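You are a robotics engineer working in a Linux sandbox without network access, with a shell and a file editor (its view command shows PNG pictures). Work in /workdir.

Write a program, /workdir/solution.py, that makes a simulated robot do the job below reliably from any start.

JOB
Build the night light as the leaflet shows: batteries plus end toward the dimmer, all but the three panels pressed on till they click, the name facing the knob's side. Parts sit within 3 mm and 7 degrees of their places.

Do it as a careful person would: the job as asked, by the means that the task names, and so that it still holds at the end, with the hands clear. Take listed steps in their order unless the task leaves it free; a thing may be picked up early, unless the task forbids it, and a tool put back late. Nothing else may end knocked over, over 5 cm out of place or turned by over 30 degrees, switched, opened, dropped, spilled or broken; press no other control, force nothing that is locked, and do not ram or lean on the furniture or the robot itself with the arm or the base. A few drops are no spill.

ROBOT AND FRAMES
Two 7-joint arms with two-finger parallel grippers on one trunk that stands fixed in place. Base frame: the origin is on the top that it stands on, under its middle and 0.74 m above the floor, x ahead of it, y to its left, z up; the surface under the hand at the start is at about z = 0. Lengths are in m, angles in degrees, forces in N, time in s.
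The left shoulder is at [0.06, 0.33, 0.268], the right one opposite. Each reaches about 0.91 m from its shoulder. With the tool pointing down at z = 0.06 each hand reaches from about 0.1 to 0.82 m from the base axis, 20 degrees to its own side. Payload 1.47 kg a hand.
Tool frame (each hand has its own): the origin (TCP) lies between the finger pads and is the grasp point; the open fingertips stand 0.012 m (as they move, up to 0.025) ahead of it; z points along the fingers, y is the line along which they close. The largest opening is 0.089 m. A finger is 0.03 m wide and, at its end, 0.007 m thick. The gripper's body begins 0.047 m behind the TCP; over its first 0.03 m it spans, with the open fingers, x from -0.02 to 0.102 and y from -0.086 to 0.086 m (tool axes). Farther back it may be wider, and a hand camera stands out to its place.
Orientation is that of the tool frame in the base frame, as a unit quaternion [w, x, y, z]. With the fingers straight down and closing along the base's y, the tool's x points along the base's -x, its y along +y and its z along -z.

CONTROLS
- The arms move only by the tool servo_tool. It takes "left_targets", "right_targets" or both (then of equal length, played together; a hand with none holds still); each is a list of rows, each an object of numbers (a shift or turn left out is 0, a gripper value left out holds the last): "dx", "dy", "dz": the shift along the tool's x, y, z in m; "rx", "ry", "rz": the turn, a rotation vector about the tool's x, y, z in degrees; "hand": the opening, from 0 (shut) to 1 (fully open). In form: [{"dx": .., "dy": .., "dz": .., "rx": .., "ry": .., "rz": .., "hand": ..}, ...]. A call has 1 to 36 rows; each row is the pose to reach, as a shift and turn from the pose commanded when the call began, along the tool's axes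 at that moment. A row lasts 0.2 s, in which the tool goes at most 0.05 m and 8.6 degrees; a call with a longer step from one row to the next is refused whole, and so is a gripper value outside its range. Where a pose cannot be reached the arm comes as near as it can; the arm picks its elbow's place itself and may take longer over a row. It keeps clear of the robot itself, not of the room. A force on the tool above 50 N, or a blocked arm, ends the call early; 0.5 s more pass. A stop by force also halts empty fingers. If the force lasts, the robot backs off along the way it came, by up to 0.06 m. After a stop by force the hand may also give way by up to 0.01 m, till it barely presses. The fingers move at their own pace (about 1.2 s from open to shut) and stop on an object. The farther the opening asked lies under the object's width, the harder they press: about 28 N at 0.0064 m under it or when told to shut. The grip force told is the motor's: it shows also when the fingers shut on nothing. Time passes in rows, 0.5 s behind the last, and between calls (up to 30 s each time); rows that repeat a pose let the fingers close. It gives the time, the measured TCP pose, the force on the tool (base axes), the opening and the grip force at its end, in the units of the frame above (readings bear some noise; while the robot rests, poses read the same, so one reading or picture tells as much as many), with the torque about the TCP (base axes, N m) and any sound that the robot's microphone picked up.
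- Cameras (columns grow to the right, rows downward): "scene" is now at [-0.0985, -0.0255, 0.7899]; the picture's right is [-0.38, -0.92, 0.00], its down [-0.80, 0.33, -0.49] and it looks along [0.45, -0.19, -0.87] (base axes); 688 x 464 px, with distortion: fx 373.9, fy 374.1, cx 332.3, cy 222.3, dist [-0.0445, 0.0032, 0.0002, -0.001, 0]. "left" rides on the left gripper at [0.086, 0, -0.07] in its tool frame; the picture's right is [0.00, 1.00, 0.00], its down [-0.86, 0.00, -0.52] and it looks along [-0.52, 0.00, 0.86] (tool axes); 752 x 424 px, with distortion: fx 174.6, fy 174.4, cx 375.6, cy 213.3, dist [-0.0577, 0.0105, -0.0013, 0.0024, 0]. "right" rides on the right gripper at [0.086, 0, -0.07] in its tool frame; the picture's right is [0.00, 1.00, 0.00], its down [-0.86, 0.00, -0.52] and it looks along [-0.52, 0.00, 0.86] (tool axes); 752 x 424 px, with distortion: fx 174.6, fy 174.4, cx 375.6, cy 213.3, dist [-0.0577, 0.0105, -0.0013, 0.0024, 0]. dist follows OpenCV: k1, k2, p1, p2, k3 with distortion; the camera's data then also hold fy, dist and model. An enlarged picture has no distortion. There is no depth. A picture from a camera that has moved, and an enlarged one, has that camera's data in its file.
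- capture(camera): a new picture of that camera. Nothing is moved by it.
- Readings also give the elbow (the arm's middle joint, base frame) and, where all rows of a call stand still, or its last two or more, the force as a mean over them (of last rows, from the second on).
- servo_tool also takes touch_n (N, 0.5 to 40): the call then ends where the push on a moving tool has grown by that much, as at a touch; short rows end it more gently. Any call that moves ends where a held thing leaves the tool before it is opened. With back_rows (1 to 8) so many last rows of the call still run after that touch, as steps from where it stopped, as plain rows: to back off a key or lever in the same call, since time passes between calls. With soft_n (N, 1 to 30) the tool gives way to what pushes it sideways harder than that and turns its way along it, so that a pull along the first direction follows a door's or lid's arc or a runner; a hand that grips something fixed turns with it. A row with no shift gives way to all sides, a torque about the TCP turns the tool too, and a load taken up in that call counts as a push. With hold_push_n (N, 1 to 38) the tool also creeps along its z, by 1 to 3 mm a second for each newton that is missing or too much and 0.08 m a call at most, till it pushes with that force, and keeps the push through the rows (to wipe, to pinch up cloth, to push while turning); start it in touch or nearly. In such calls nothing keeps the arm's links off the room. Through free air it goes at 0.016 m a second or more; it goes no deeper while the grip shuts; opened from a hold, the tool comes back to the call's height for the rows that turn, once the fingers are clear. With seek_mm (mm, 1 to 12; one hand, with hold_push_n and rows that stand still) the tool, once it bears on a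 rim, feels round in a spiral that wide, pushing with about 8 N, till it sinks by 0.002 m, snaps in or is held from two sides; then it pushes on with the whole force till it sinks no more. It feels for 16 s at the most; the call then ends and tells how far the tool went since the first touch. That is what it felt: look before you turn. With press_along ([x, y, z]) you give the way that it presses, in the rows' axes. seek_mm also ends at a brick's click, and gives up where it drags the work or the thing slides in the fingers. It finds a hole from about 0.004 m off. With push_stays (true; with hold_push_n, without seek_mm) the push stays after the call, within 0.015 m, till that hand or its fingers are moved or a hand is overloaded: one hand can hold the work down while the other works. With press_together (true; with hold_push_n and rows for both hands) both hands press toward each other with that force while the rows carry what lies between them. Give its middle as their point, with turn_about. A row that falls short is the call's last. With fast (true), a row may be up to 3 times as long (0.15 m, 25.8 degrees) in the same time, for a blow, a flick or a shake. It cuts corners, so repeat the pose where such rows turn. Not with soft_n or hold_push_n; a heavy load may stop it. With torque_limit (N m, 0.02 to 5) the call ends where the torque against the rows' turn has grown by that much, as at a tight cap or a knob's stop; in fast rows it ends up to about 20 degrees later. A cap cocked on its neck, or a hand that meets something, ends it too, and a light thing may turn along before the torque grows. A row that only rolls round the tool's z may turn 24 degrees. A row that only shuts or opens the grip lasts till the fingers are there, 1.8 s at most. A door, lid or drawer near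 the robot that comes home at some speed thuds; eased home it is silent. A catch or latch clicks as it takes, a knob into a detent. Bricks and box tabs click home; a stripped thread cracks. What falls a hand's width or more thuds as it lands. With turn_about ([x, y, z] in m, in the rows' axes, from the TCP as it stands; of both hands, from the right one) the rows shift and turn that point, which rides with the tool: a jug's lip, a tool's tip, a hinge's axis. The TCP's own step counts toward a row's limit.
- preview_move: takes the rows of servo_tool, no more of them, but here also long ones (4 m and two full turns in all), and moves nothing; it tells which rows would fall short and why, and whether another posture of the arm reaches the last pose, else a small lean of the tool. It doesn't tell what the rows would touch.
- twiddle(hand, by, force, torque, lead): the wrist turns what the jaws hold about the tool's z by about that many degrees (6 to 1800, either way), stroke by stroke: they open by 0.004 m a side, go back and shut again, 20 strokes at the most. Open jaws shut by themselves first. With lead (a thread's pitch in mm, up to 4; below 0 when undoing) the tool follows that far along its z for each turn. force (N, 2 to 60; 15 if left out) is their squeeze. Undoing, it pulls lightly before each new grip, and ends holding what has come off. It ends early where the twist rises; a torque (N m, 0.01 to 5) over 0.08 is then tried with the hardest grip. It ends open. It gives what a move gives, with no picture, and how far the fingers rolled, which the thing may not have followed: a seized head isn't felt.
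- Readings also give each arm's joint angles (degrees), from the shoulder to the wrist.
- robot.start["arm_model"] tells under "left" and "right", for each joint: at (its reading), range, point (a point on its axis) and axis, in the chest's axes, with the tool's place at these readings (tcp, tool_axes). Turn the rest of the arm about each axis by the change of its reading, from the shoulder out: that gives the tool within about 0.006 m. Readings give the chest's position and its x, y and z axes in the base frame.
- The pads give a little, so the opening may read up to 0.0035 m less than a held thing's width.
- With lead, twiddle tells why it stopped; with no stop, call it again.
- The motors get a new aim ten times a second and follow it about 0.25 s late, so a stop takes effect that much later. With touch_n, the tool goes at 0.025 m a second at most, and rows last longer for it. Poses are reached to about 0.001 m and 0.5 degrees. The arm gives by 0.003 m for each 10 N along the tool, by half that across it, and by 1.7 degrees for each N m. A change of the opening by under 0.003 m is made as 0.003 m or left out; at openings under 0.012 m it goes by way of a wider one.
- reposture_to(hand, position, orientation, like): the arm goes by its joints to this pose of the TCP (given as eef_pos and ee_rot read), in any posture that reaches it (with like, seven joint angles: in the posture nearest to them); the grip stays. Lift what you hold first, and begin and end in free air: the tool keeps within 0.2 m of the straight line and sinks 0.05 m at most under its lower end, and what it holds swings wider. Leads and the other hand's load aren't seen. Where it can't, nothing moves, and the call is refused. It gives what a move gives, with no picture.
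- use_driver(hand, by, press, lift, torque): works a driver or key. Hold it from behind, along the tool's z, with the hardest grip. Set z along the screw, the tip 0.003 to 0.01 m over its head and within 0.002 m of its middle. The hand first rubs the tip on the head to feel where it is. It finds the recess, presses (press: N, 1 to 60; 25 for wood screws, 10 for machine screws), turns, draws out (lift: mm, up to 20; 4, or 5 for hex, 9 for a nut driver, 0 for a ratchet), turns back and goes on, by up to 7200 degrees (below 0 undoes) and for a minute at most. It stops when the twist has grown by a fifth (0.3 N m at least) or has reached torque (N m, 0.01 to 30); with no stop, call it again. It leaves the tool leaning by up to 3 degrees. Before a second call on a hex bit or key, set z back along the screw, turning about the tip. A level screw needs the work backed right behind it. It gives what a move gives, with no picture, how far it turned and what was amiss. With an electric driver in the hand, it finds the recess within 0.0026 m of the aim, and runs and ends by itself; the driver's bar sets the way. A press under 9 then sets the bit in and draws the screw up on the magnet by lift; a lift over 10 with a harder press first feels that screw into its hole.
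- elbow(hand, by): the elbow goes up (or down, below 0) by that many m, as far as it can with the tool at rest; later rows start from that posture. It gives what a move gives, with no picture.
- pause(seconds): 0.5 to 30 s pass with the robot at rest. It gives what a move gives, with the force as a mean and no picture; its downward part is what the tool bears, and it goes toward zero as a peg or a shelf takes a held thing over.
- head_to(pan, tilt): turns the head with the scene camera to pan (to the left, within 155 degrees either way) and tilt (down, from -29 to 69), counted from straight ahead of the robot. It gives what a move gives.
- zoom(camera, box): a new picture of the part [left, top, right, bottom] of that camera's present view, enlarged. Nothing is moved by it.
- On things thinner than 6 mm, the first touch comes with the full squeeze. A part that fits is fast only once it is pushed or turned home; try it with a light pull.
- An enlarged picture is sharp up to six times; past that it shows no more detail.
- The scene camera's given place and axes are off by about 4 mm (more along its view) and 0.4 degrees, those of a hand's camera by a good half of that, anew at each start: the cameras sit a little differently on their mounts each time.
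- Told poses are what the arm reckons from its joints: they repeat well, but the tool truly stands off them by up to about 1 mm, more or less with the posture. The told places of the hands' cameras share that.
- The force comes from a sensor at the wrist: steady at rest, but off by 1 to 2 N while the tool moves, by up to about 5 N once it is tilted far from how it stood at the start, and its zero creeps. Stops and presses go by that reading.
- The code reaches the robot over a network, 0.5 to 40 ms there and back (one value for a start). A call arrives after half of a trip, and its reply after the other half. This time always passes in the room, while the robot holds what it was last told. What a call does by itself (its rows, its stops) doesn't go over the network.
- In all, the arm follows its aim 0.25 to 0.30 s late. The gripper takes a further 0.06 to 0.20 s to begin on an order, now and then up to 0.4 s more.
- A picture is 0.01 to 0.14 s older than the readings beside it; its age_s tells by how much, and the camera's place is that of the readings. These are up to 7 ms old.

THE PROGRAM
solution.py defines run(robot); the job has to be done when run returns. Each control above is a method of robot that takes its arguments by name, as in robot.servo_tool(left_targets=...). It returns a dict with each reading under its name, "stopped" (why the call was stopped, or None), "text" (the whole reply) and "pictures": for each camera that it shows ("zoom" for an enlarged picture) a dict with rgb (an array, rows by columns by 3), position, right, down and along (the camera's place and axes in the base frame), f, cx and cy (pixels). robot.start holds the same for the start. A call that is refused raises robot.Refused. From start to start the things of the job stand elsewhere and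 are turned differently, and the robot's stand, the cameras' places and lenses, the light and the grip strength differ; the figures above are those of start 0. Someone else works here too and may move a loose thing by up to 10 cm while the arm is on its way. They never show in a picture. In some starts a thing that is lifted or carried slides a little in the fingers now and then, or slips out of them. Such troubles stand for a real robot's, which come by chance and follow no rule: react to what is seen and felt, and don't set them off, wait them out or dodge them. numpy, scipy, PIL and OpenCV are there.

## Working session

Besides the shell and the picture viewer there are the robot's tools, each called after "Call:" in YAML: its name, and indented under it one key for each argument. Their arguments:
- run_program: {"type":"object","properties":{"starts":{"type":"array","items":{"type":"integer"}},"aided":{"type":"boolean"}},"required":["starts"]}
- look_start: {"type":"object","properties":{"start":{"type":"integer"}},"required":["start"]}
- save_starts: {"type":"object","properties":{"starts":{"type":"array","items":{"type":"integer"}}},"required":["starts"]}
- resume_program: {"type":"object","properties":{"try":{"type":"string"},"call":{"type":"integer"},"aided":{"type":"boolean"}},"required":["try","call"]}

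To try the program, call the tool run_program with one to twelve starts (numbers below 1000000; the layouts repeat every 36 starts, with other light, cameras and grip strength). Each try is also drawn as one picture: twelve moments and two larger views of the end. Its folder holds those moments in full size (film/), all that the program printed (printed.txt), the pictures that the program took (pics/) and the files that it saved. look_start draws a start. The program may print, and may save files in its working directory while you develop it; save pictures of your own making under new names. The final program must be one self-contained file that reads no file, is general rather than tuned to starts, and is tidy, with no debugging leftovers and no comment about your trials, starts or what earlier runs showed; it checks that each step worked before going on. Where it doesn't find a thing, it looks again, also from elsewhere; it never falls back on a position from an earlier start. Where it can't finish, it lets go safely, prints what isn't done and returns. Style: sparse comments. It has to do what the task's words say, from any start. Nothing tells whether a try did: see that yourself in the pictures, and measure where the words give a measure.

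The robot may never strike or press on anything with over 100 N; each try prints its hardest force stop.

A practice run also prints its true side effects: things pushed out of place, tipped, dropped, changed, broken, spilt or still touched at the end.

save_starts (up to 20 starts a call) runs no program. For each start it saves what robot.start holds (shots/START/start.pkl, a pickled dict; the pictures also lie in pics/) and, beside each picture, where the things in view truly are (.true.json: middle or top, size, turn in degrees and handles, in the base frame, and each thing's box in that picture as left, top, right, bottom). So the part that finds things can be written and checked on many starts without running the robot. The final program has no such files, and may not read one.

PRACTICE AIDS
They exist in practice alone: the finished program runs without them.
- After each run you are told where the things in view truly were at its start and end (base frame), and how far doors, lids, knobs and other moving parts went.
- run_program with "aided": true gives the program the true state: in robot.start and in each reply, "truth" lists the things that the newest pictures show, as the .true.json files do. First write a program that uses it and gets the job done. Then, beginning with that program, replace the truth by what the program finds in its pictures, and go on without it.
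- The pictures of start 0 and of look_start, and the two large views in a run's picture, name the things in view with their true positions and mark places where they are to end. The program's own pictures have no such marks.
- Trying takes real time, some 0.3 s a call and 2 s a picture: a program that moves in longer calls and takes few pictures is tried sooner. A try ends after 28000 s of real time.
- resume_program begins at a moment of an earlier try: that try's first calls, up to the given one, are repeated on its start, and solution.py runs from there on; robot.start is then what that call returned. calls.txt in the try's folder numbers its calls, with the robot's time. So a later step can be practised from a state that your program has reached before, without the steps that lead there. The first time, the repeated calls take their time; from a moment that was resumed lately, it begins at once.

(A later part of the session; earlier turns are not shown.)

```bash
cd /workdir; cat src/f_body.py src/i_plans.py
```

```text
# ---------------------------------------------------------------- moving and taking pictures

ROW_KEYS = ("dx", "dy", "dz", "rx", "ry", "rz")
FULL_OPENING = 0.089


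class Trouble(Exception):
    """A step did not go as it should."""


def camera_pose(picture):
    axes = np.c_[picture["right"], picture["down"], picture["along"]]
    return frame(picture["position"], Rotation.from_matrix(axes).as_matrix())


class Body:
    """The robot's controls. Every reading is passed on to the room."""

    def __init__(self, robot):
        start = robot.start
        self.robot = robot
        self.room = Room({hand: Arm(start["arm_model"][hand], np.array(start["chest position"])) for hand in HANDS})
        self.tool, self.force, self.clicks, self.at_rest = {}, {}, 0, True
        self.read(start)

    def read(self, reply):
        for hand in HANDS:
            w, *xyz = reply[f"{hand}_ee_rot"]
            self.tool[hand] = frame(reply[f"{hand}_eef_pos"], Rotation.from_quat([*xyz, w]).as_matrix())
            self.force[hand] = np.array(reply[f"{hand}_ft_force"])
            self.room.posture[hand] = np.radians(reply[f"{hand}_joint angles"])
            self.room.opening[hand] = reply[f"{hand}_opening"]

    def call(self, control, **arguments):
        try:
            reply = getattr(self.robot, control)(**arguments)
        except self.robot.Refused as refusal:
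            raise Trouble(f"{control} was refused: {refusal}") from None
        heard = str(reply.get("heard", ""))
        self.clicks += "snap" in heard or "click" in heard
        if "left_eef_pos" in reply:
            self.read(reply)
            self.at_rest = control == "pause"
        return reply

    def shift(self, hand, change, step=0.03, touch=None):
        """Moves the tool straight by change, given in its own frame. True if a touch ended the move."""
        total = untwist(change)
        total[3:] = np.degrees(total[3:])
        count = int(max(np.linalg.norm(total[:3]) / step, np.linalg.norm(total[3:]) / 7) + 1)
        if count > 36:
            half = twist(untwist(change) / 2)
            return self.shift(hand, half, step, touch) or self.shift(hand, inv(half) @ change, step, touch)
        rows = [dict(zip(ROW_KEYS, map(float, total * (i + 1) / count))) for i in range(count)]
        reply = self.call("servo_tool", **{f"{hand}_targets": rows}, **({"touch_n": touch} if touch else {}))
        if "out of reach" in reply["text"]:
            raise Trouble(f"the {hand} hand fell short")
        if reply["stopped"] and not (touch and "as was asked" in reply["stopped"]):
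            raise Trouble(reply["stopped"])
        return bool(reply["stopped"])

    def slide(self, hand, target, step=0.03, touch=None):
        return self.shift(hand, inv(self.tool[hand]) @ target, step, touch)

    def nudge(self, hand, offset, step=0.03, touch=None):
        return self.shift(hand, frame(offset @ self.tool[hand][:3, :3]), step, touch)

    def grip(self, hand, opening):
        row = {"hand": float(min(opening / FULL_OPENING, 1.0))}
        self.call("servo_tool", **{f"{hand}_targets": [row]})
        return self.room.opening[hand]

    def reposture(self, hand, q, halvings=2):
        tool = self.room.arms[hand].tool_at(q)[0]
        x, y, z, w = Rotation.from_matrix(tool[:3, :3]).as_quat().tolist()
        try:
            reply = self.call("reposture_to", hand=hand, position=tool[:3, 3].tolist(),
                              orientation=[w, x, y, z], like=np.degrees(q).tolist())
        except Trouble:
            if not halvings:
                raise
            self.reposture(hand, (self.room.posture[hand] + q) / 2, halvings - 1)
            return self.reposture(hand, q, halvings - 1)
        if reply["stopped"]:
            raise Trouble(reply["stopped"])
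        if self.room.apart(hand, q, self.room.posture[hand]) > 0.08:
            raise Trouble(f"the {hand} arm took another posture")

    def travel(self, hand, goal):
        """Takes the arm to a posture by a free way; one that can't be reached is not planned again."""
        if self.room.apart(hand, goal, self.room.posture[hand]) < 0.004:
            return
        self.room.barred[hand].append(goal)
        way = self.room.way(hand, goal)
        if way is None:
            raise Trouble(f"the {hand} arm has no free way")
        for node in way:
            start = self.room.posture[hand]
            for q in np.linspace(start, node, int(np.max(np.abs(node - start) / (1, 1, 1, 1, 1, 1, 2))) + 2)[1:]:
                self.reposture(hand, q)
        self.room.barred[hand].pop()

    def picture(self, control, **arguments):
        if not self.at_rest:
            self.call("pause", seconds=0.5)
        return self.call(control, **arguments)["pictures"]


# ---------------------------------------------------------------- choosing grasps

# In mm: width between the pads, openings to come and to let go with, height of the fingertips on the part,
# how far over its seat it first meets the night light, and how far at most it rests if it went in right.
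Handling = namedtuple("Handling", "width entry release tips meets rests")
HANDLING = {
    **dict.fromkeys(CELLS, Handling(14, 26, 20, 4, 9.5, 8)), "strip": Handling(14, 28, 19, 7.7, 5.5, 3.4),
    "cover": Handling(58, 76, 70, 18, 5, 2.9), "knob": Handling(21, 36, 29, 4, 7, 5.3),
    "star": Handling(4, 20, 14, 51, 12, 7), "name": Handling(4, 20, 14, 78, 12, 7), "moon": Handling(4, 20, 14, 52, 12, 7),
}
# In mm: how high up a fallen panel is taken by its edges, and its width there.
EDGE_HOLDS = {"star": (44, 28), "moon": (59, 45.7), "name": (78, 71.4)}
Grasp = namedtuple("Grasp", "cost pose width entry release")
Put = namedtuple("Put", "merit column twin")
Plan = namedtuple("Plan", "merit grasp column")


def top_grasps(name):
    part = HANDLING[name]
    offsets = {"strip": (0, 25, -25, 50, -50), "cover": (0, 30, -30, 60, -60)}.get(name, (0,))
    tilts = (0,) if name in CELLS else (0, 15, -15, 30, -30)
    rolls = (0, 12, -12, 24, -24) if name in CELLS else (0,)
    yaws = range(0, 360, 30) if name == "knob" else (0, 180)
    for offset, yaw, tilt, roll in itertools.product(offsets, yaws, tilts, rolls):
        tips = part.tips + (13 * np.sin(np.radians(abs(tilt))) if name in ("strip", "knob") else 0)
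        axis = 7 if name in CELLS else tips
        pivot = pointing_down((offset * MM, 0, axis * MM), yaw) @ frame(rotation=turn("y", tilt) @ turn("x", roll))
        cost = (abs(offset) / 15 + abs(tilt) / (2 if name == "strip" else 5) + abs(roll) / 4) * MM
        yield Grasp(cost, pivot @ frame((0, 0, (axis - tips) * MM - tip_lead(part.width * MM))), *np.multiply(part[:3], MM))


def corner_grasps(name, pose):
    """Slanted grasps across a fallen part's x, by the fingers' corners, so that a quarter turn stands it up."""
    up = 1 if pose[2, 1] > 0 else -1
    tilts = (45, 35, 55, 135, 125) if name == "knob" else (45, 35, 55, 70, 90)
    yaws = range(0, 360, 45) if name == "knob" and pose[2, 2] < -0.9 else (0,)
    for tilt, camera_side, yaw in itertools.product(tilts, (1, -1), yaws):
        if name == "knob":
            reach = 1 + 29 * np.sin(np.radians(tilt))
            depth, height, width = 10.3, reach if tilt < 90 else 17 - reach, 21.3
        else:
            depth, (height, width) = 2.2, EDGE_HOLDS[name]
        spin = turn("x", -up * tilt) @ turn("z", -90 * up * camera_side) @ DOWN
        corner = (14.3 * MM * (-camera_side if tilt <= 90 else camera_side), 0, tip_lead(width * MM) - 0.9 * MM)
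        tool = flat(0, 0, 0, yaw) @ frame(np.array([0, -up * depth, height]) * MM, spin) @ frame(np.negative(corner))
        yield Grasp(abs(tilt % 90.1 - 45) / 8 * MM, tool, *np.array([width, width + 12, width + 7]) * MM)


def grasps(name, pose):
    """Ways to hold a part that lies like that, cheapest first. Their poses are the tool's in the part's frame."""
    toppled = pose[2, 2] < 0.8 and name in GAUGED
    return sorted(corner_grasps(name, pose) if toppled else top_grasps(name), key=lambda grasp: grasp.cost)


def twins(name, pose):
    """The poses in which a part looks and works the same."""
    if name in CELLS:
        return [pose @ LYING @ flat(0, 0, 0, roll) @ inv(LYING) for roll in range(-24, 25, 12)]
    return [pose @ flat(0, 0, 0, yaw) for yaw in range(0, 360, {"knob": 30, "strip": 180}.get(name, 360))]


def climb(name, pose):
    """How far a part has to be raised from there to travel."""
    return max(TRAVEL_HEIGHT - corners_of(name, pose)[:, 2].min(), 0.04)


def best_of(options):
    return max(filter(None, options), key=lambda option: option[0], default=None)


class Planner:
    def __init__(self, room):
        self.room = room

    def column(self, name, pose, hand, grasp, opening, touching):
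        tool = pose @ grasp.pose
        if tool[2, 2] > -0.5:
            return None
        with self.room.without(name):
            return self.room.column(hand, tool, climb(name, pose), opening, (name, inv(grasp.pose)), touching)

    def to_pick(self, name, pose, hand, grasp):
        touching = self.room.built if self.room.lies_over(pose, "base") and pose[2, 2] > 0.8 else [holder_of(name, pose)]
        return self.column(name, pose, hand, grasp, grasp.entry, touching)

    def to_put(self, name, pose, hand, grasp):
        """The best column for putting the part there with level jaws, and the twin pose that goes with it.
        A panel held by its edges may go in either way round; the name is then turned afterwards."""
        under, options = [thing for thing in self.room.built if thing != "knob"], []
        turned = [pose @ flat(0, 0, 0, 180)] if name in PANELS and grasp.width > 0.01 and pose[2, 2] > 0.9 else []
        for twin in twins(name, pose) + turned:
            column = abs((twin @ grasp.pose)[2, 1]) < 0.1 and self.column(name, twin, hand, grasp, grasp.release, under)
            detour = 0.012 * (name == "name" and twin[:3, 1] @ pose[:3, 1] < 0)
            options.append(column and Put(column.merit - detour, column, inv(pose) @ twin))
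        return best_of(options)

    def to_carry(self, name, start, goal):
        best = None
        for grasp in grasps(name, start):
            if best and best.merit > ENOUGH_ROOM - 0.005 - grasp.cost:
                break
            for hand in HANDS:
                pick = self.to_pick(name, start, hand, grasp)
                put = pick and (not best or pick.merit - grasp.cost > best.merit) and self.to_put(name, goal, hand, grasp)
                best = best_of([best, put and Plan(min(pick.merit, put.merit) - grasp.cost, grasp, pick)])
        return best

    def free_places(self, name, pose):
        """Free places on the table for a part that is now turned like pose, the roomiest first."""
        flat_down = tipped(90 if pose[2, 1] > 0 else -90, 2)
        rests = [flat_down] if name in PANELS else [np.eye(4), tipped(90, 11)] if name == "knob" else [np.eye(4)]
        balls = balls_round(name)
        for rest in rests:
            places = np.array([flat(x, y, 0, yaw) @ rest for x in np.arange(0.2, 0.46, 0.04)
                               for y in np.arange(-0.42, 0.3, 0.04) for yaw in range(0, 360, 30)])
            with self.room.without(name):
                gaps = box_gaps(np.array([apply(place, balls[:, :3]) for place in places]), balls[:, 3], self.room.boxes())
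            merits = np.minimum(gaps, 0.06) - 0.05 * np.linalg.norm(places[:, :2, 3] - (0.3, 0), axis=1)
            yield from (places[i] for i in np.argsort(-merits)[:280:7] if gaps[i] > 0.015)

    def stopovers(self, name, pose):
        """Free places from which the part can be carried to its seat."""
        return (place for place in self.free_places(name, pose) if self.to_carry(name, place, self.room.seat(name)))

    def to_fetch(self, name):
        """A plan to carry the part to its seat, or else to a stopover."""
        start = self.room.poses[name]
        goals = itertools.chain([self.room.seat(name)], self.stopovers(name, start))
        return next(filter(None, (self.to_carry(name, start, goal) for goal in goals)), None)

    def to_press(self, name):
        """A plan for pressing on the part's top with the shut fingertips."""
        top, seat, best = 2 * BULK[name][0][1][2], self.room.seat(name), None
        for roll in (0, 12, -12, 24, -24):
            cost = abs(roll) / 3 * MM
            if best and best.merit > ENOUGH_ROOM - 0.005 - cost:
                break
            for yaw, hand in itertools.product(range(0, 360, 30 if name in ("knob", "cover") else 180), HANDS):
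                edge = pointing_down((0, 0, top), yaw) @ frame(rotation=turn("x", roll))
                tool = edge @ frame((0, -0.006 * np.sign(roll), -tip_lead(0)))
                column = self.room.column(hand, seat @ tool, climb(name, seat) - top, 0.0, touching=self.room.built)
                best = best_of([best, column and Plan(column.merit - cost, Grasp(cost, tool, 0, 0, 0), column)])
        return best
```

```bash
cd /workdir; cat src/k_job.py
```

```text
# ---------------------------------------------------------------- the job

GIVE = 0.5 * MM
# Where a hand may look from: x, y toward its own side, and the way that its camera faces.
VANTAGES = ((0.3, 0.56, 180), (0.3, 0.08, 180), (0.3, 0.4, 0), (0.28, 0.05, 0), (0.36, 0.3, 180))
# In mm along and across the base: where a part is tried, one after the other.
NUDGES = sorted(itertools.product(1.2 * np.arange(-4, 5), (0, -0.8, 0.8, -1.6, 1.6)), key=lambda xy: abs(xy[0]) + 1.2 * abs(xy[1]) ** 2)


class Job:
    def __init__(self, robot):
        self.body = Body(robot)
        self.room, self.eyes = self.body.room, Eyes(self.body)
        self.finder, self.planner = Finder(self.eyes), Planner(self.room)
        self.hand = self.column = self.grasp = self.origin = None
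        self.clicks = self.tries = 0

    # ---- getting about

    def park(self, hand, *also):
        balls = np.vstack([self.room.standing(other(hand)), *also])
        self.body.travel(hand, self.room.rest_for(hand, balls)[0])

    def go(self, column):
        """Takes a hand to the top of its column, with the other arm out of the way."""
        hand, partner = column.hand, other(column.hand)
        rest, gap = self.room.rest_for(partner, np.vstack([column.balls, self.room.standing(hand)]))
        if gap < LEAST_ROOM or self.room.way(partner, rest) is None:
            rest = self.room.rest_for(partner, column.balls)[0]
            self.park(hand, self.room.swept(partner, rest, self.room.opening[partner], self.room.load[partner]))
        self.body.travel(partner, rest)
        self.body.travel(hand, column.posture)
        self.column = column

    def guarded(self, hand, target):
        if self.body.slide(hand, target, touch=7):
            raise Trouble(f"the {hand} hand met something")

    def step_aside(self, hand, reaches, low=0.0):
        """Moves sideways for a better view, where the hand can also go lower; returns the step and that depth."""
        tool = self.body.tool[hand]
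        for depth, reach in itertools.product((low, low / 2, 0) if low else (0,), reaches):
            steps = [side * reach * unit(tool[:3, 1] * (1, 1, 0)) for side in (-1, 1)]
            gaps = [self.room.straight(hand, frame(step) @ tool, frame(step - depth * UP) @ tool) for step in steps]
            if max(gaps) > LEAST_ROOM:
                step = steps[np.argmax(gaps)]
                self.guarded(hand, frame(step) @ tool)
                return step, depth
        return np.zeros(3), 0.0

    def rise(self, hand):
        """Straight up to the travel height, and clear of what stands near."""
        lowest = np.min(self.room.standing(hand)[len(self.room.arms[hand].ball_link):] @ (0, 0, 1, -1))
        tops = [corners_of(name, pose)[:, 2].max() + 0.02 for name, pose in self.room.poses.items()
                if name in PANELS and np.linalg.norm((pose - self.body.tool[hand])[:2, 3]) < 0.09]
        height = max([TRAVEL_HEIGHT, *tops]) - lowest
        if height > 0.008:
            self.body.nudge(hand, height * UP)

    def bear_down(self, hand, aim, force, depth, till_click=False):
        """Lowers the tool in steps, by depth at most, till it pushes with force, and eases off again.
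        Returns how far over aim it got, or None if it met nothing."""
        start, zero, clicks = self.body.tool[hand][2, 3], self.body.force[hand], self.body.clicks
        # The arm gives askew, so a straight push has to be aimed a little toward its shoulder.
        inward = unit((self.room.arms[hand].shoulder - self.body.tool[hand][:3, 3]) * (1, 1, 0))
        foot = self.room.load[hand][1][:, 3] if self.room.load[hand] else (0, 0, 0, 1)
        strain, felt = np.zeros(3), np.zeros(3)
        for _ in range(50):
            if felt[2] < 2:
                step, strain = -2.2 * MM * UP, np.zeros(3)
            else:
                step = min(force + 1.5 - felt[2], 7) * GIVE * (0.4 * inward - UP)
            if np.linalg.norm(felt) < 1.3:
                step[:2] += 0.7 * (aim - self.body.tool[hand])[:2] @ foot
            elif np.linalg.norm(felt[:2]) > 1.2:
                step[:2] += GIVE / 2 * felt[:2]
            self.body.nudge(hand, step)
            strain, felt = strain + step, self.body.force[hand] - zero
            log('     down', np.round((self.body.tool[hand] - aim)[:3, 3] @ levelled(aim, 0)[:3, :3] * 1e3, 1), np.round(felt @ levelled(aim, 0)[:3, :3], 1), self.body.clicks, level=1.5)
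            if felt[2] >= force or start - self.body.tool[hand][2, 3] > depth or till_click and self.body.clicks > clicks:
                break
        height = self.body.tool[hand][2, 3] - aim[2, 3]
        log('   rests at', round(height * 1e3, 1), round(felt[2], 1))
        if felt[2] > 2:
            self.body.nudge(hand, -strain * min(1, felt[2] * GIVE / -strain[2]), step=0.006)
        return height if felt[2] > 2 else None

    # ---- finding

    def survey(self):
        views = [self.eyes.view(camera, picture) for camera, picture in self.eyes.lens.items()]
        self.room.poses["table"] = find_table(views)
        self.room.poses["leaflet"] = candidates(views, "leaflet", (0.25, 0.85, -0.6, 0.6), yaws=range(-150, -25, 2))[0][1]
        self.finder.missing.update(THINGS)

    def search(self, needed):
        """Looks for what is missing with the scene camera, then with the hands' cameras."""
        free = [hand for hand in HANDS if not self.room.load[hand]]
        for hand in HANDS:
            self.park(hand)
        for hand in free:
            self.body.grip(hand, FULL_OPENING)
            if hand not in self.eyes.calibrated:
                self.eyes.calibrate(hand)
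        self.finder.take_stock(self.eyes.overview())
        for (x, y, yaw), hand in itertools.product(VANTAGES, reversed(free)):
            if not self.finder.missing & {"base", *ORDER}:
                break
            tool = pointing_down((x, y * np.sign(self.room.arms[hand].shoulder[1]), 0.27), yaw)
            column = self.room.column(hand, tool, 0, FULL_OPENING)
            if column:
                self.go(column)
                ground = apply(tool, list(itertools.product((-0.25, 0.12), (-0.25, 0.25), [0.27])))
                self.finder.take_stock([self.eyes.zoom_on(hand, ground)])
        for name in self.finder.missing & {*ORDER}:
            self.finder.lose(name)
        if self.finder.missing & needed:
            raise Trouble(f"the {min(self.finder.missing & needed)} is not found")

    def look_round(self, middle):
        """Views of a place from up to three sides."""
        views = []
        for side in (0, 120, 240):
            hands = sorted(HANDS, key=lambda hand: hand != (self.column and self.column.hand))
            tools = [pointing_down(middle + turn("z", yaw) @ (-back, 0, 0.17), yaw)
                     for back in (0.05, 0.14) for yaw in (side, side + 35, side - 35)]
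            columns = (self.room.column(hand, tool, 0, FULL_OPENING) for hand in hands for tool in tools)
            column = next(filter(None, columns), None)
            if column:
                self.go(column)
                self.body.grip(column.hand, FULL_OPENING)
                views.append(self.eyes.zoom_on(column.hand, middle + np.vstack([np.eye(3), -np.eye(3)]) * (0.11, 0.11, 0.06)))
        return views

    def examine(self, name):
        views = self.look_round(corners_of(name, self.room.poses[name]).mean(0) * (1, 1, 0) + 0.02 * UP)
        if not views:
            self.finder.miss(name)
        self.finder.make_out(views, name)

    # ---- handling

    def holds(self):
        return max(self.grasp.width - 4 * MM, 1.5 * MM) < self.room.opening[self.hand] < self.grasp.width + 2.5 * MM

    def held(self):
        """The grasp as it is now."""
        return self.grasp._replace(pose=inv(self.room.load[self.hand][1]))

    def pick(self, name):
        plan = self.planner.to_fetch(name)
        if not plan:
            self.room.barred = {hand: [] for hand in HANDS}
            raise Trouble(f"no hand can take the {name}")
        hand, grasp, poses = plan.column.hand, plan.grasp, self.room.poses
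        log('plan', name, hand, round(plan.merit * 1e3, 1), grasp.pose[:3, 3] * 1e3, round(lean_of(grasp.pose)))
        self.hand, self.grasp = hand, grasp
        self.go(plan.column)
        if hand not in self.eyes.calibrated:
            self.body.grip(hand, FULL_OPENING)
            self.eyes.calibrate(hand)
        self.body.grip(hand, grasp.entry)
        if name in GAUGED or not stands(name, poses[name]):
            self.step_aside(hand, (0.085, 0.06))
        views = [self.finder.spot(hand, name)]
        pose = self.room.poses[name]
        self.guarded(hand, raised(pose @ grasp.pose, climb(name, pose)))
        tips = np.min(apply(pose @ grasp.pose, finger_balls(grasp.entry)[:, :3])[:, 2]) - 0.004
        self.guarded(hand, raised(pose @ grasp.pose, corners_of(name, pose)[:, 2].max() + 0.018 - tips))
        views.append(self.eyes.zoom_on(hand, corners_of(name, pose, 0.008)))
        self.finder.measure_lying(views, name)
        report('near', self, name)
        pose = self.room.poses[name]
        for height in (0.008, 0.003, 0.0):
            self.guarded(hand, raised(pose @ grasp.pose, height))
        self.body.grip(hand, 0)
        log('   grip', self.room.opening[hand])
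        if not self.holds():
            self.body.grip(hand, grasp.entry)
            raise Trouble(f"the fingers missed the {name}")
        slack = untwist(inv(self.body.tool[hand]) @ pose @ grasp.pose) * (1, 0, 1, 0, 1, 0)
        self.room.load[hand] = name, twist(slack) @ inv(grasp.pose)
        self.origin, self.tries = self.room.poses.pop(name), 0
        self.body.nudge(hand, 0.016 * UP, step=0.008)
        self.rise(hand)

    def let_go(self, pose):
        hand = self.hand
        self.room.poses[self.room.load[hand][0]], self.room.load[hand] = pose, None
        self.body.grip(hand, self.grasp.release)
        self.body.shift(hand, frame((0, 0, -0.012)), step=0.006)

    def set_down(self, places):
        """Sets the part on the first of places that it can be brought to."""
        name, hand = self.room.load[self.hand][0], self.hand
        for place in places:
            put = self.planner.to_put(name, place, hand, self.held())
            if put:
                target = place @ put.twin @ self.held().pose
                self.go(put.column)
                self.guarded(hand, raised(target, 0.014))
                self.bear_down(hand, target, 3, 0.018)
                self.let_go(settled(name, place @ put.twin))
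                return self.rise(hand)
        raise Trouble(f"the {name} can be set down nowhere")

    def look_close(self, name):
        hand, anchor, seat = self.hand, self.room.anchor, self.room.seat(name)
        points = np.vstack([corners_of(anchor, self.room.poses[anchor], 0.004),
                            corners_of(name, self.body.tool[hand] @ self.room.load[hand][1], 0.004)])
        reach = 0.1 if name in ("cover", "strip") else 0.055
        view = self.eyes.zoom_on(hand, apply(seat, np.clip(apply(inv(seat), points), (-reach, -1, -1), (reach, 1, 1))))
        self.finder.measure_load(hand, view)
        self.finder.measure_anchor(view, 1.5, 0.3)
        report('close', self, anchor)

    def gauge(self, name, target):
        """Feels how low the part hangs in the fingers by setting it on the cover beside its seat."""
        hand, seat = self.hand, self.room.seat(name)
        beside = (-0.03, 0, -0.001) if name == "knob" else (0, 0.008, 0.012)
        aim = frame(seat[:3, :3] @ beside) @ target
        self.guarded(hand, raised(aim, 0.018))
        lower = self.bear_down(hand, aim, 2.5, 0.024)
        if lower is None:
            raise Trouble(f"the {name} has not met the cover")
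        tool = self.body.tool[hand]
        self.room.load[hand] = name, inv(tool) @ raised(tool @ self.room.load[hand][1], -lower)
        self.body.nudge(hand, 0.014 * UP)

    def insert(self, name, target, over, nudges):
        """Lowers the part from so far over its seat, trying round about where it meets a rim. True if it went in."""
        hand, part, self.clicks = self.hand, HANDLING[name], self.body.clicks
        for nudge in nudges:
            aim = frame(self.room.seat(name)[:3, :2] @ nudge * MM) @ target
            self.guarded(hand, raised(aim, over))
            height = self.bear_down(hand, aim, 6, over + 0.004)
            if height is None:
                break
            if height < part.rests * MM or self.body.clicks > self.clicks:
                return True
            over = max(height, part.meets * MM) + 0.005
            self.body.nudge(hand, (over + 0.003 - height) * UP)
        return False

    def place(self, name):
        """One try at bringing the held part into its seat."""
        hand, part = self.hand, HANDLING[name]
        self.finder.measure_load(hand)
        put = self.planner.to_put(name, self.room.seat(name), hand, self.held())
        if not put or self.tries >= 2 and name not in PANELS:
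            return self.set_down(self.planner.stopovers(name, self.origin))

        def target(height=0.0):
            return raised(self.room.seat(name) @ put.twin @ self.held().pose, height)

        self.go(put.column)
        step, near = np.zeros(3), (part.meets + 24) * MM
        if name == "cover":
            step, depth = self.step_aside(hand, (0.105, 0.085), TRAVEL_HEIGHT - 0.064)
            near = climb(name, self.room.seat(name)) - depth
        self.finder.measure_anchor(self.finder.spot(hand, self.room.anchor), 2, 1)
        self.tries += 1
        self.guarded(hand, frame(step) @ target(near))
        self.look_close(name)
        if not self.holds():
            raise Trouble(f"the {name} has left the fingers")
        if name in GAUGED:
            self.gauge(name, target())
        over = near if name == "cover" else (part.meets + 11) * MM
        if not self.insert(name, target(), over, NUDGES[:33 if name in PANELS and self.tries > 1 else 11]):
            raise Trouble(f"the {name} has not gone in")
        self.let_go(self.room.seat(name) @ put.twin)
        if name != "name" or put.twin[1, 1] > 0:
            self.room.built.append(name)
        self.tries = 0
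        self.rise(hand)

    def press(self, name):
        """Presses the part home with the shut fingertips."""
        plan, rests = self.planner.to_press(name), HANDLING[name].rests * MM
        if not plan:
            raise Trouble(f"no hand reaches the {name} to press it")
        hand = plan.column.hand
        self.go(plan.column)
        self.finder.confirm(hand, [name])
        self.body.grip(hand, 0)
        aim = self.room.seat(name) @ plan.grasp.pose
        for height in (0.012, 0.003):
            self.guarded(hand, raised(aim, rests + height))
        height = self.bear_down(hand, aim, 46, rests + 0.0065, till_click=True)
        self.body.nudge(hand, 0.01 * UP)
        self.rise(hand)
        self.tries += 1
        if self.body.clicks == self.clicks:
            if self.tries < 2:
                raise Trouble(f"the {name} has not clicked")
            if height is None or height > 2 * MM:
                self.finder.take_back(name)
                raise Trouble(f"the {name} sits askew")
            print(f"The {name} is pressed fully down, but no click was heard.")

    def advance(self, name):
        """Takes the next step with this part."""
        needed = {self.room.anchor, name}
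        if self.finder.missing & needed:
            self.search(needed)
        elif any(self.room.load.values()):
            self.place(name)
        elif name in self.finder.upset:
            self.examine(name)
        elif name not in self.room.built:
            self.pick(name)
        else:
            if name in PANELS:
                self.step_aside(self.hand, (0.085, 0.06))
                self.finder.confirm(self.hand, [part for part in self.room.built if part in PANELS])
            elif self.body.clicks == self.clicks:
                self.press(name)
            self.room.done.append(name)

    def recover(self):
        """Notes whether the load is gone, and takes the hands up."""
        self.body.call("pause", seconds=1.5)
        if any(self.room.load.values()) and not self.holds():
            self.finder.lose(self.room.load[self.hand][0])
            self.room.load[self.hand] = None
        for hand in HANDS:
            with contextlib.suppress(Trouble):
                self.rise(hand)

    def give_up(self):
        """Sets down what is held: on a free place, else where it came from, else where the hand is."""
        for _ in range(3):
            if not any(self.room.load.values()):
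                return
            name, load = self.room.load[self.hand]
            try:
                self.set_down(itertools.chain(self.planner.free_places(name, self.origin), [self.origin]))
            except Trouble:
                self.recover()
        if any(self.room.load.values()):
            self.body.nudge(self.hand, -self.body.tool[self.hand][2, 3] * UP, step=0.005, touch=4)
            self.let_go(self.body.tool[self.hand] @ load)
            self.rise(self.hand)

    def rethink(self, name):
        """Has the work looked for afresh, and the last posture avoided."""
        self.finder.missing.update({name} & set(self.room.poses) - set(self.room.built), [self.room.anchor])
        if self.column:
            self.room.barred[self.column.hand].append(self.column.posture)

    def fit_in(self, name):
        troubles = []
        for _ in range(36):
            try:
                self.advance(name)
                if name in self.room.done:
                    return True
            except (Trouble, ArithmeticError, LookupError, ValueError, cv2.error) as trouble:
                troubles.append(str(trouble))
                print(f"Trouble: {trouble}.")
                self.recover()
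                if troubles.count(str(trouble)) >= 5:
                    break
                if troubles.count(str(trouble)) >= 2:
                    self.rethink(name)
        self.give_up()
        return False

    def build(self):
        self.survey()
        for name in ORDER + 2 * PANELS:
            if name not in self.room.done and not self.fit_in(name) and name not in PANELS:
                return


def run(robot):
    job = Job(robot)
    try:
        job.build()
    finally:
        with contextlib.suppress(Trouble):
            job.give_up()
        for hand in HANDS * 2:
            with contextlib.suppress(Trouble):
                job.park(hand)
        undone = [name for name in ORDER if name not in job.room.done]
        print(f"Not done: {', '.join(undone)}." if undone else "The night light is built.")
```

```bash
cd /workdir; cat src/g_search.py src/h_eyes.py
```

```text
# ---------------------------------------------------------------- finding things in pictures

def marks(kind, inside, outside, place=np.eye(4)):
    """Points in mm that should, and that should not, look like kind; each set weighs one in all."""
    return [(kind, point, sign / len(points)) for points, sign in ((inside, 1), (outside, -1))
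            for point in apply(place, np.reshape(points, (-1, 3)) * MM)]


def patch(kind, length, width, z, x=0.0, y=0.0, rim=7.0):
    along = x + np.linspace(-1, 1, int(length / 25) + 3) * (length / 2 - 4)
    across = y + np.linspace(-1, 1, int(width / 20) + 1 + (width > 20)) * (width / 2 - 4) * (width > 20)
    outside = [(a, y + side * (width / 2 + rim), z) for a in along for side in (-1, 1)]
    outside += [(x + side * (length / 2 + rim), b, z) for b in across for side in (-1, 1)] * 2
    return marks(kind, [(a, b, z) for a in along for b in across], outside)


def on_face(points):
    return [(u, v, 0) for u, v in points]


def leaflet_marks():
    blank = on_face([(-150, 235), (-150, 160), (-50, 160), (50, 160), (150, 155), (145, 110), (145, 30), (50, 22),
                     (-185, 105), (-115, 95), (90, 115), (50, 240), (140, 245)])
    wood = on_face([(120, 215), (145, 210), (170, 203), (115, 68), (140, 66), (165, 66), (20, 68), (45, 62),
                    (70, 54), (-180, 45), (-150, 28), (-125, 40)])
    black = on_face([(-180, 201), (-165, 198), (-150, 194), (-138, 189), (-120, 186)])
    sky = on_face([(-48, 94), (-55, 80), (53, 102), (53, 85)])
    found = marks("wood", wood, blank, SHEET) * 2 + marks("black", black, blank, SHEET) + marks("sky", sky, blank, SHEET)
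    return [(kind, point, weight / 4) for kind, point, weight in found]


def panel_marks(kind, height, radius):
    inside = [(0, 20), (0, 34), *circle(0, height, 0.45 * radius, 5, 90)]
    outside = [(-radius - 6, 20), (radius + 6, 20), *circle(0, height, radius + 7, 5, -20, 220)]
    return marks(kind, on_face(inside), on_face(outside), UPRIGHT)


MARKS = {
    "base": patch("black", 196, 58, 8), "cover": patch("wood", 196, 58, 34, rim=12),
    "stand": patch("wood", 260, 50, 14, rim=10), "board": patch("wood", 90, 100, 6),
    **dict.fromkeys(CELLS, patch("cell", 34.6, 14, 8, x=-7.1, rim=5)),
    "strip": marks("led", [(14 * i, 0, 13.6) for i in range(-5, 6)],
                   [(14 * i, y, 13.6) for i, y in ((-6, 0), (6, 0), *itertools.product((-4, 0, 4), (-1, 1)))
                    for y in [12 * y]]),
    "star": panel_marks("pink", 56, 22), "moon": panel_marks("yellow", 59, 23), "name": panel_marks("sky", 74, 36),
    "leaflet": leaflet_marks(),
}


def candidates(views, name, area, rest=np.eye(4), yaws=range(0, 360, 5), count=4):
    """The likeliest poses, with their merits, of a thing that rests somewhere in area (x0, x1, y0, y1)."""
    step = 0.004 if name == "leaflet" else 0.002
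    probes = [(kind, apply(rest, point), weight) for kind, point, weight in MARKS[name]]
    pad = int(max(np.hypot(*point[:2]) for _, point, _ in probes) / step) + 2
    xs, ys = np.arange(area[0], area[1], step), np.arange(area[2], area[3], step)
    grid = np.stack(np.meshgrid(np.arange(-pad, len(xs) + pad) * step + xs[0],
                                np.arange(-pad, len(ys) + pad) * step + ys[0], [0.0], indexing="ij"), -1)[:, :, 0]

    @functools.cache
    def level(kind, z):
        total, seen = 0.0, 1e-6
        for view in views:
            pixels = view.pixels(grid + z * UP)
            clear = view.sample(pixels, view.clear)
            total, seen = total + clear * view.sample(pixels, view.likeness[kind]), seen + clear
        return cv2.dilate(total / seen, None, iterations=int(kind == "led"))

    best, best_yaw = np.full((len(xs), len(ys)), -1.0), np.zeros((len(xs), len(ys)))
    for yaw in yaws:
        merit, spin = np.zeros(best.shape, np.float32), turn("z", yaw)
        for kind, point, weight in probes:
            i, j = pad + np.round((spin @ point)[:2] / step).astype(int)
            merit += np.float32(weight) * level(kind, round(point[2] / step) * step)[i:i + len(xs), j:j + len(ys)]
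        merit = cv2.GaussianBlur(merit, (0, 0), 1.0)
        best_yaw[merit > best] = yaw
        best = np.maximum(best, merit)
    found = []
    for _ in range(count):
        i, j = np.unravel_index(best.argmax(), best.shape)
        found.append((best[i, j], flat(xs[i], ys[j], 0, best_yaw[i, j]) @ rest))
        best[max(i - 10, 0):i + 11, max(j - 10, 0):j + 11] = -1
    return found


def colour_of(name):
    return KINDS[PLAIN.get(name, SOLIDS[name])[0].kind]


def tumbled(views, name, point, random, count=80):
    """Likely poses of a part that lies any way near point, by how its shape covers its colour in all views."""
    solids, (middle, half) = PLAIN.get(name, SOLIDS[name]), BULK[name][0]
    maps = [view.likeness[colour_of(name)] * view.clear for view in views]

    def colour(points):
        return np.mean([view.sample(view.pixels(points), image) for view, image in zip(views, maps)], 0)

    near = random.uniform(-1, 1, (9000, 3)) * (half + 0.014) * (1, name in PLAIN, 1)
    out = np.min([np.max(apply(middle, near) @ solid.normals.T - solid.offsets, 1) for solid in solids], 0)
    rim = 0.007 if name == "strip" else 0.003
    probes = np.vstack([near[(out < 0) & (out > -0.004 if name in PLAIN else True)][:70], near[(out > rim) & (out < rim + 0.005)][:70]])
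    cloud = random.uniform(np.r_[point[:2] - 0.14, 0], np.r_[point[:2] + 0.14, 0.11], (300, 400, 3))
    weights = np.float64(colour(cloud)).ravel() ** 8 + 1e-9
    places = random.choice(cloud.reshape(-1, 3), (20000, 1), p=weights / weights.sum())
    spins = Rotation.random(20000, random).as_matrix()[:, None]
    for scale in (1.4, 1, 1, 0.7, 0.7, 0.5, 0.5, 0.4, 0.3, 0.2, 0.15, 0.1, 0.1):
        points = probes @ np.swapaxes(spins, 2, 3) + places[:, :, None]
        inside, outside = np.moveaxis(colour(points.reshape(-1, 140, 3)).reshape(*places.shape[:2], 2, -1).mean(-1), -1, 0)
        merits = inside - (0.5 if name == "cover" else 1) * outside - 10 * np.maximum(-points[:, :, :70, 2].min(-1), 0)
        rows = np.argsort(-merits.max(1))[:count]
        best = rows, merits[rows].argmax(1)
        sway = np.r_[np.full(3, 0.005), 0.009 / np.maximum(np.hypot(np.roll(half, 1), np.roll(half, 2)), 0.03)]
        steps = random.normal(size=(count, 30, 6)) * sway * scale * (np.arange(30) > 0)[:, None]
        spins = spins[best][:, None] @ Rotation.from_rotvec(steps[..., 3:].reshape(-1, 3)).as_matrix().reshape(count, -1, 3, 3)
        places = places[best][:, None] + steps[..., :3]
    corners, poses = np.vstack([solid.corners for solid in solids]), []
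    for pose in (frame(place, spin) @ inv(middle) for place, spin in zip(places[:, 0], spins[:, 0])):
        if all(cdist(apply(pose, corners), apply(known, corners)).min(1).max() > 0.006 for known in poses):
            poses.append(pose)
    return poses[:16]


def blots(views, kind, area, height):
    """The width, the root of the area and the place of each patch of that colour in area, if it is at that height."""
    for view in views:
        _, _, boxes, middles = cv2.connectedComponentsWithStats(np.uint8(view.likeness[kind] > 0.5))
        rays = view.rays(middles)
        reaches = (view.eye[2] - height) / np.maximum(-rays[:, 2], 0.01)
        points = view.eye + reaches[:, None] * rays + 0.005 * rays * (1, 1, 0)
        sizes = np.c_[boxes[:, 2:4].max(1), np.sqrt(boxes[:, 4])] * (reaches * (rays @ view.pose[:3, 2]) / view.focal)[:, None]
        for (x, y, _), (width, size), shown in list(zip(points, sizes, view.shows(middles)))[1:]:
            if shown and area[0] < x < area[1] and area[2] < y < area[3]:
                yield width, size, flat(x, y)


def find_table(views, step=0.005, reach=1.4):
    """The pose of the table top's middle, from where its four edges show. Its x points to the back wall."""
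    offsets = np.arange(-reach, reach, step)
    grid = np.stack(np.meshgrid(offsets, offsets, [0.0], indexing="ij"), -1)[:, :, 0]
    slopes, seen = 0.0, 0.3
    for view in views:
        pixels = view.pixels(grid)
        light = cv2.GaussianBlur(np.log(view.sample(pixels, view.smooth).sum(-1) + 60), (0, 0), 1.0)
        clear = cv2.erode(np.float32(view.shows(pixels)), np.ones((7, 7)))[..., None]
        slope = np.stack(np.gradient(light), -1)
        slopes, seen = slopes + clear * slope / (np.linalg.norm(slope, axis=-1, keepdims=True) + 0.02), seen + clear
    slopes, (deep, wide) = np.float32(slopes / seen), np.round(TABLE_SIZE / 2 / step).astype(int)
    options = []
    for yaw in np.arange(-60, 60.1, 1.0):
        spin = turn("z", yaw)
        rows, columns = np.moveaxis(np.float32((grid @ spin.T + reach)[..., :2] / step), -1, 0)
        ahead, left = np.moveaxis(cv2.remap(slopes, columns, rows, cv2.INTER_LINEAR) @ spin[:2, :2], -1, 0)
        ahead, left = cv2.blur(ahead, (2 * wide + 1, 1)), cv2.blur(left, (1, 2 * deep + 1))
        merit = np.roll(ahead, deep, 0) - np.roll(ahead, -deep, 0) + np.roll(left, wide, 1) - np.roll(left, -wide, 1)
        merit[np.any(np.abs(grid[..., :2]) > TABLE_SIZE / 2, -1)] = -1
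        options.append((merit.max(), frame(spin @ grid.reshape(-1, 3)[merit.argmax()], spin)))
    return max(options, key=lambda option: option[0])[1]


WORK_AREA = (-0.08, 0.64, -0.7, 0.64)


class Eyes:
    """Takes pictures as views, with the robot itself masked out."""

    def __init__(self, body):
        self.body, self.room = body, body.room
        self.lens = body.robot.start["pictures"]
        self.head = camera_pose(self.lens["scene"])
        self.mount = {hand: inv(body.tool[hand]) @ camera_pose(self.lens[hand]) for hand in HANDS}
        self.calibrated = set()

    def pose(self, camera):
        return self.body.tool[camera] @ self.mount[camera] if camera in HANDS else self.head

    def view(self, camera, picture, fingers=False):
        rgb, focal, centre = picture["rgb"], picture["f"], (picture["cx"], picture["cy"])
        if "dist" in picture:
            lens = np.array([[focal, 0, centre[0]], [0, focal, centre[1]], [0, 0, 1]])
            rgb = cv2.undistort(rgb, lens, np.asarray(picture["dist"], float))
        view = View(rgb.astype(np.float32), self.pose(camera), focal, centre)
        view.rough = camera not in HANDS
        view.clear *= cv2.erode(np.uint8(cv2.blur(rgb.max(2), (3, 3)) > 0), np.ones((7, 7)))
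        balls = [MAST_BALLS[:-2]]
        for hand in HANDS:
            standing = self.room.standing(hand, load=False)
            balls.append(standing[:np.sum(self.room.arms[hand].ball_link < 5)] if hand == camera else standing)
        if not fingers:
            view.hide_balls(np.vstack(balls))
        if camera in HANDS and not fingers:
            view.hide_solids(hand_solids(self.room.opening[camera]), self.body.tool[camera])
        return view

    def whole(self, camera):
        picture = self.body.picture("capture", camera=camera)[camera]
        if camera not in HANDS:
            self.head = camera_pose(picture)
        return self.view(camera, picture)

    def zoom_on(self, camera, points, fingers=False):
        lens = self.lens[camera]
        local = apply(inv(self.pose(camera)), points)
        xy = np.clip(local[:, :2] / np.maximum(local[:, 2:], 1e-3), -2, 2)
        squares, (k1, k2) = dots(xy, xy)[:, None], lens["dist"][:2]
        pixels = xy * (1 + k1 * squares + k2 * squares ** 2) * lens["f"] + (lens["cx"], lens["cy"])
        size = np.array(lens["rgb"].shape[1::-1])
        low, high = np.clip([pixels.min(0), pixels.max(0)], 0, size)
        half = np.maximum((high - low) / 2, size / 12)
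        middle = np.clip((low + high) / 2, half, size - half)
        box = np.round([*(middle - half), *(middle + half)]).astype(int).tolist()
        self.last = self.view(camera, self.body.picture("zoom", camera=camera, box=box)["zoom"], fingers)
        return self.last

    def overview(self, pan=0, tilt=66):
        """The work area through the scene camera, in six enlarged parts."""
        self.body.call("head_to", pan=pan, tilt=tilt)
        self.whole("scene")
        xs, ys = np.linspace(*WORK_AREA[:2], 3), np.linspace(*WORK_AREA[2:], 4)
        return [self.zoom_on("scene", list(itertools.product(xs[i:i + 2], ys[j:j + 2], (0.0, 0.06))))
                for i in range(2) for j in range(3)]

    def calibrate(self, hand):
        """Finds how the hand's camera sits from how it sees the open fingers."""
        opening, tool = self.room.opening[hand], self.body.tool[hand]
        solids = finger_solids(opening)
        reach = opening / 2 + 0.022
        view = self.zoom_on(hand, apply(tool, list(itertools.product((-0.022, 0.022), (-reach, reach), (-0.02, 0.02)))), True)
        fit = fit_pose([view], solids, tool, spread((3, 3, 3), (0.25, 0.25, 0.25)), (6, 4, 2, 1, 0.6))
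        if fit.score > 0.6:
            self.mount[hand] = inv(fit.pose) @ view.pose
            self.calibrated.add(hand)
        return fit
```

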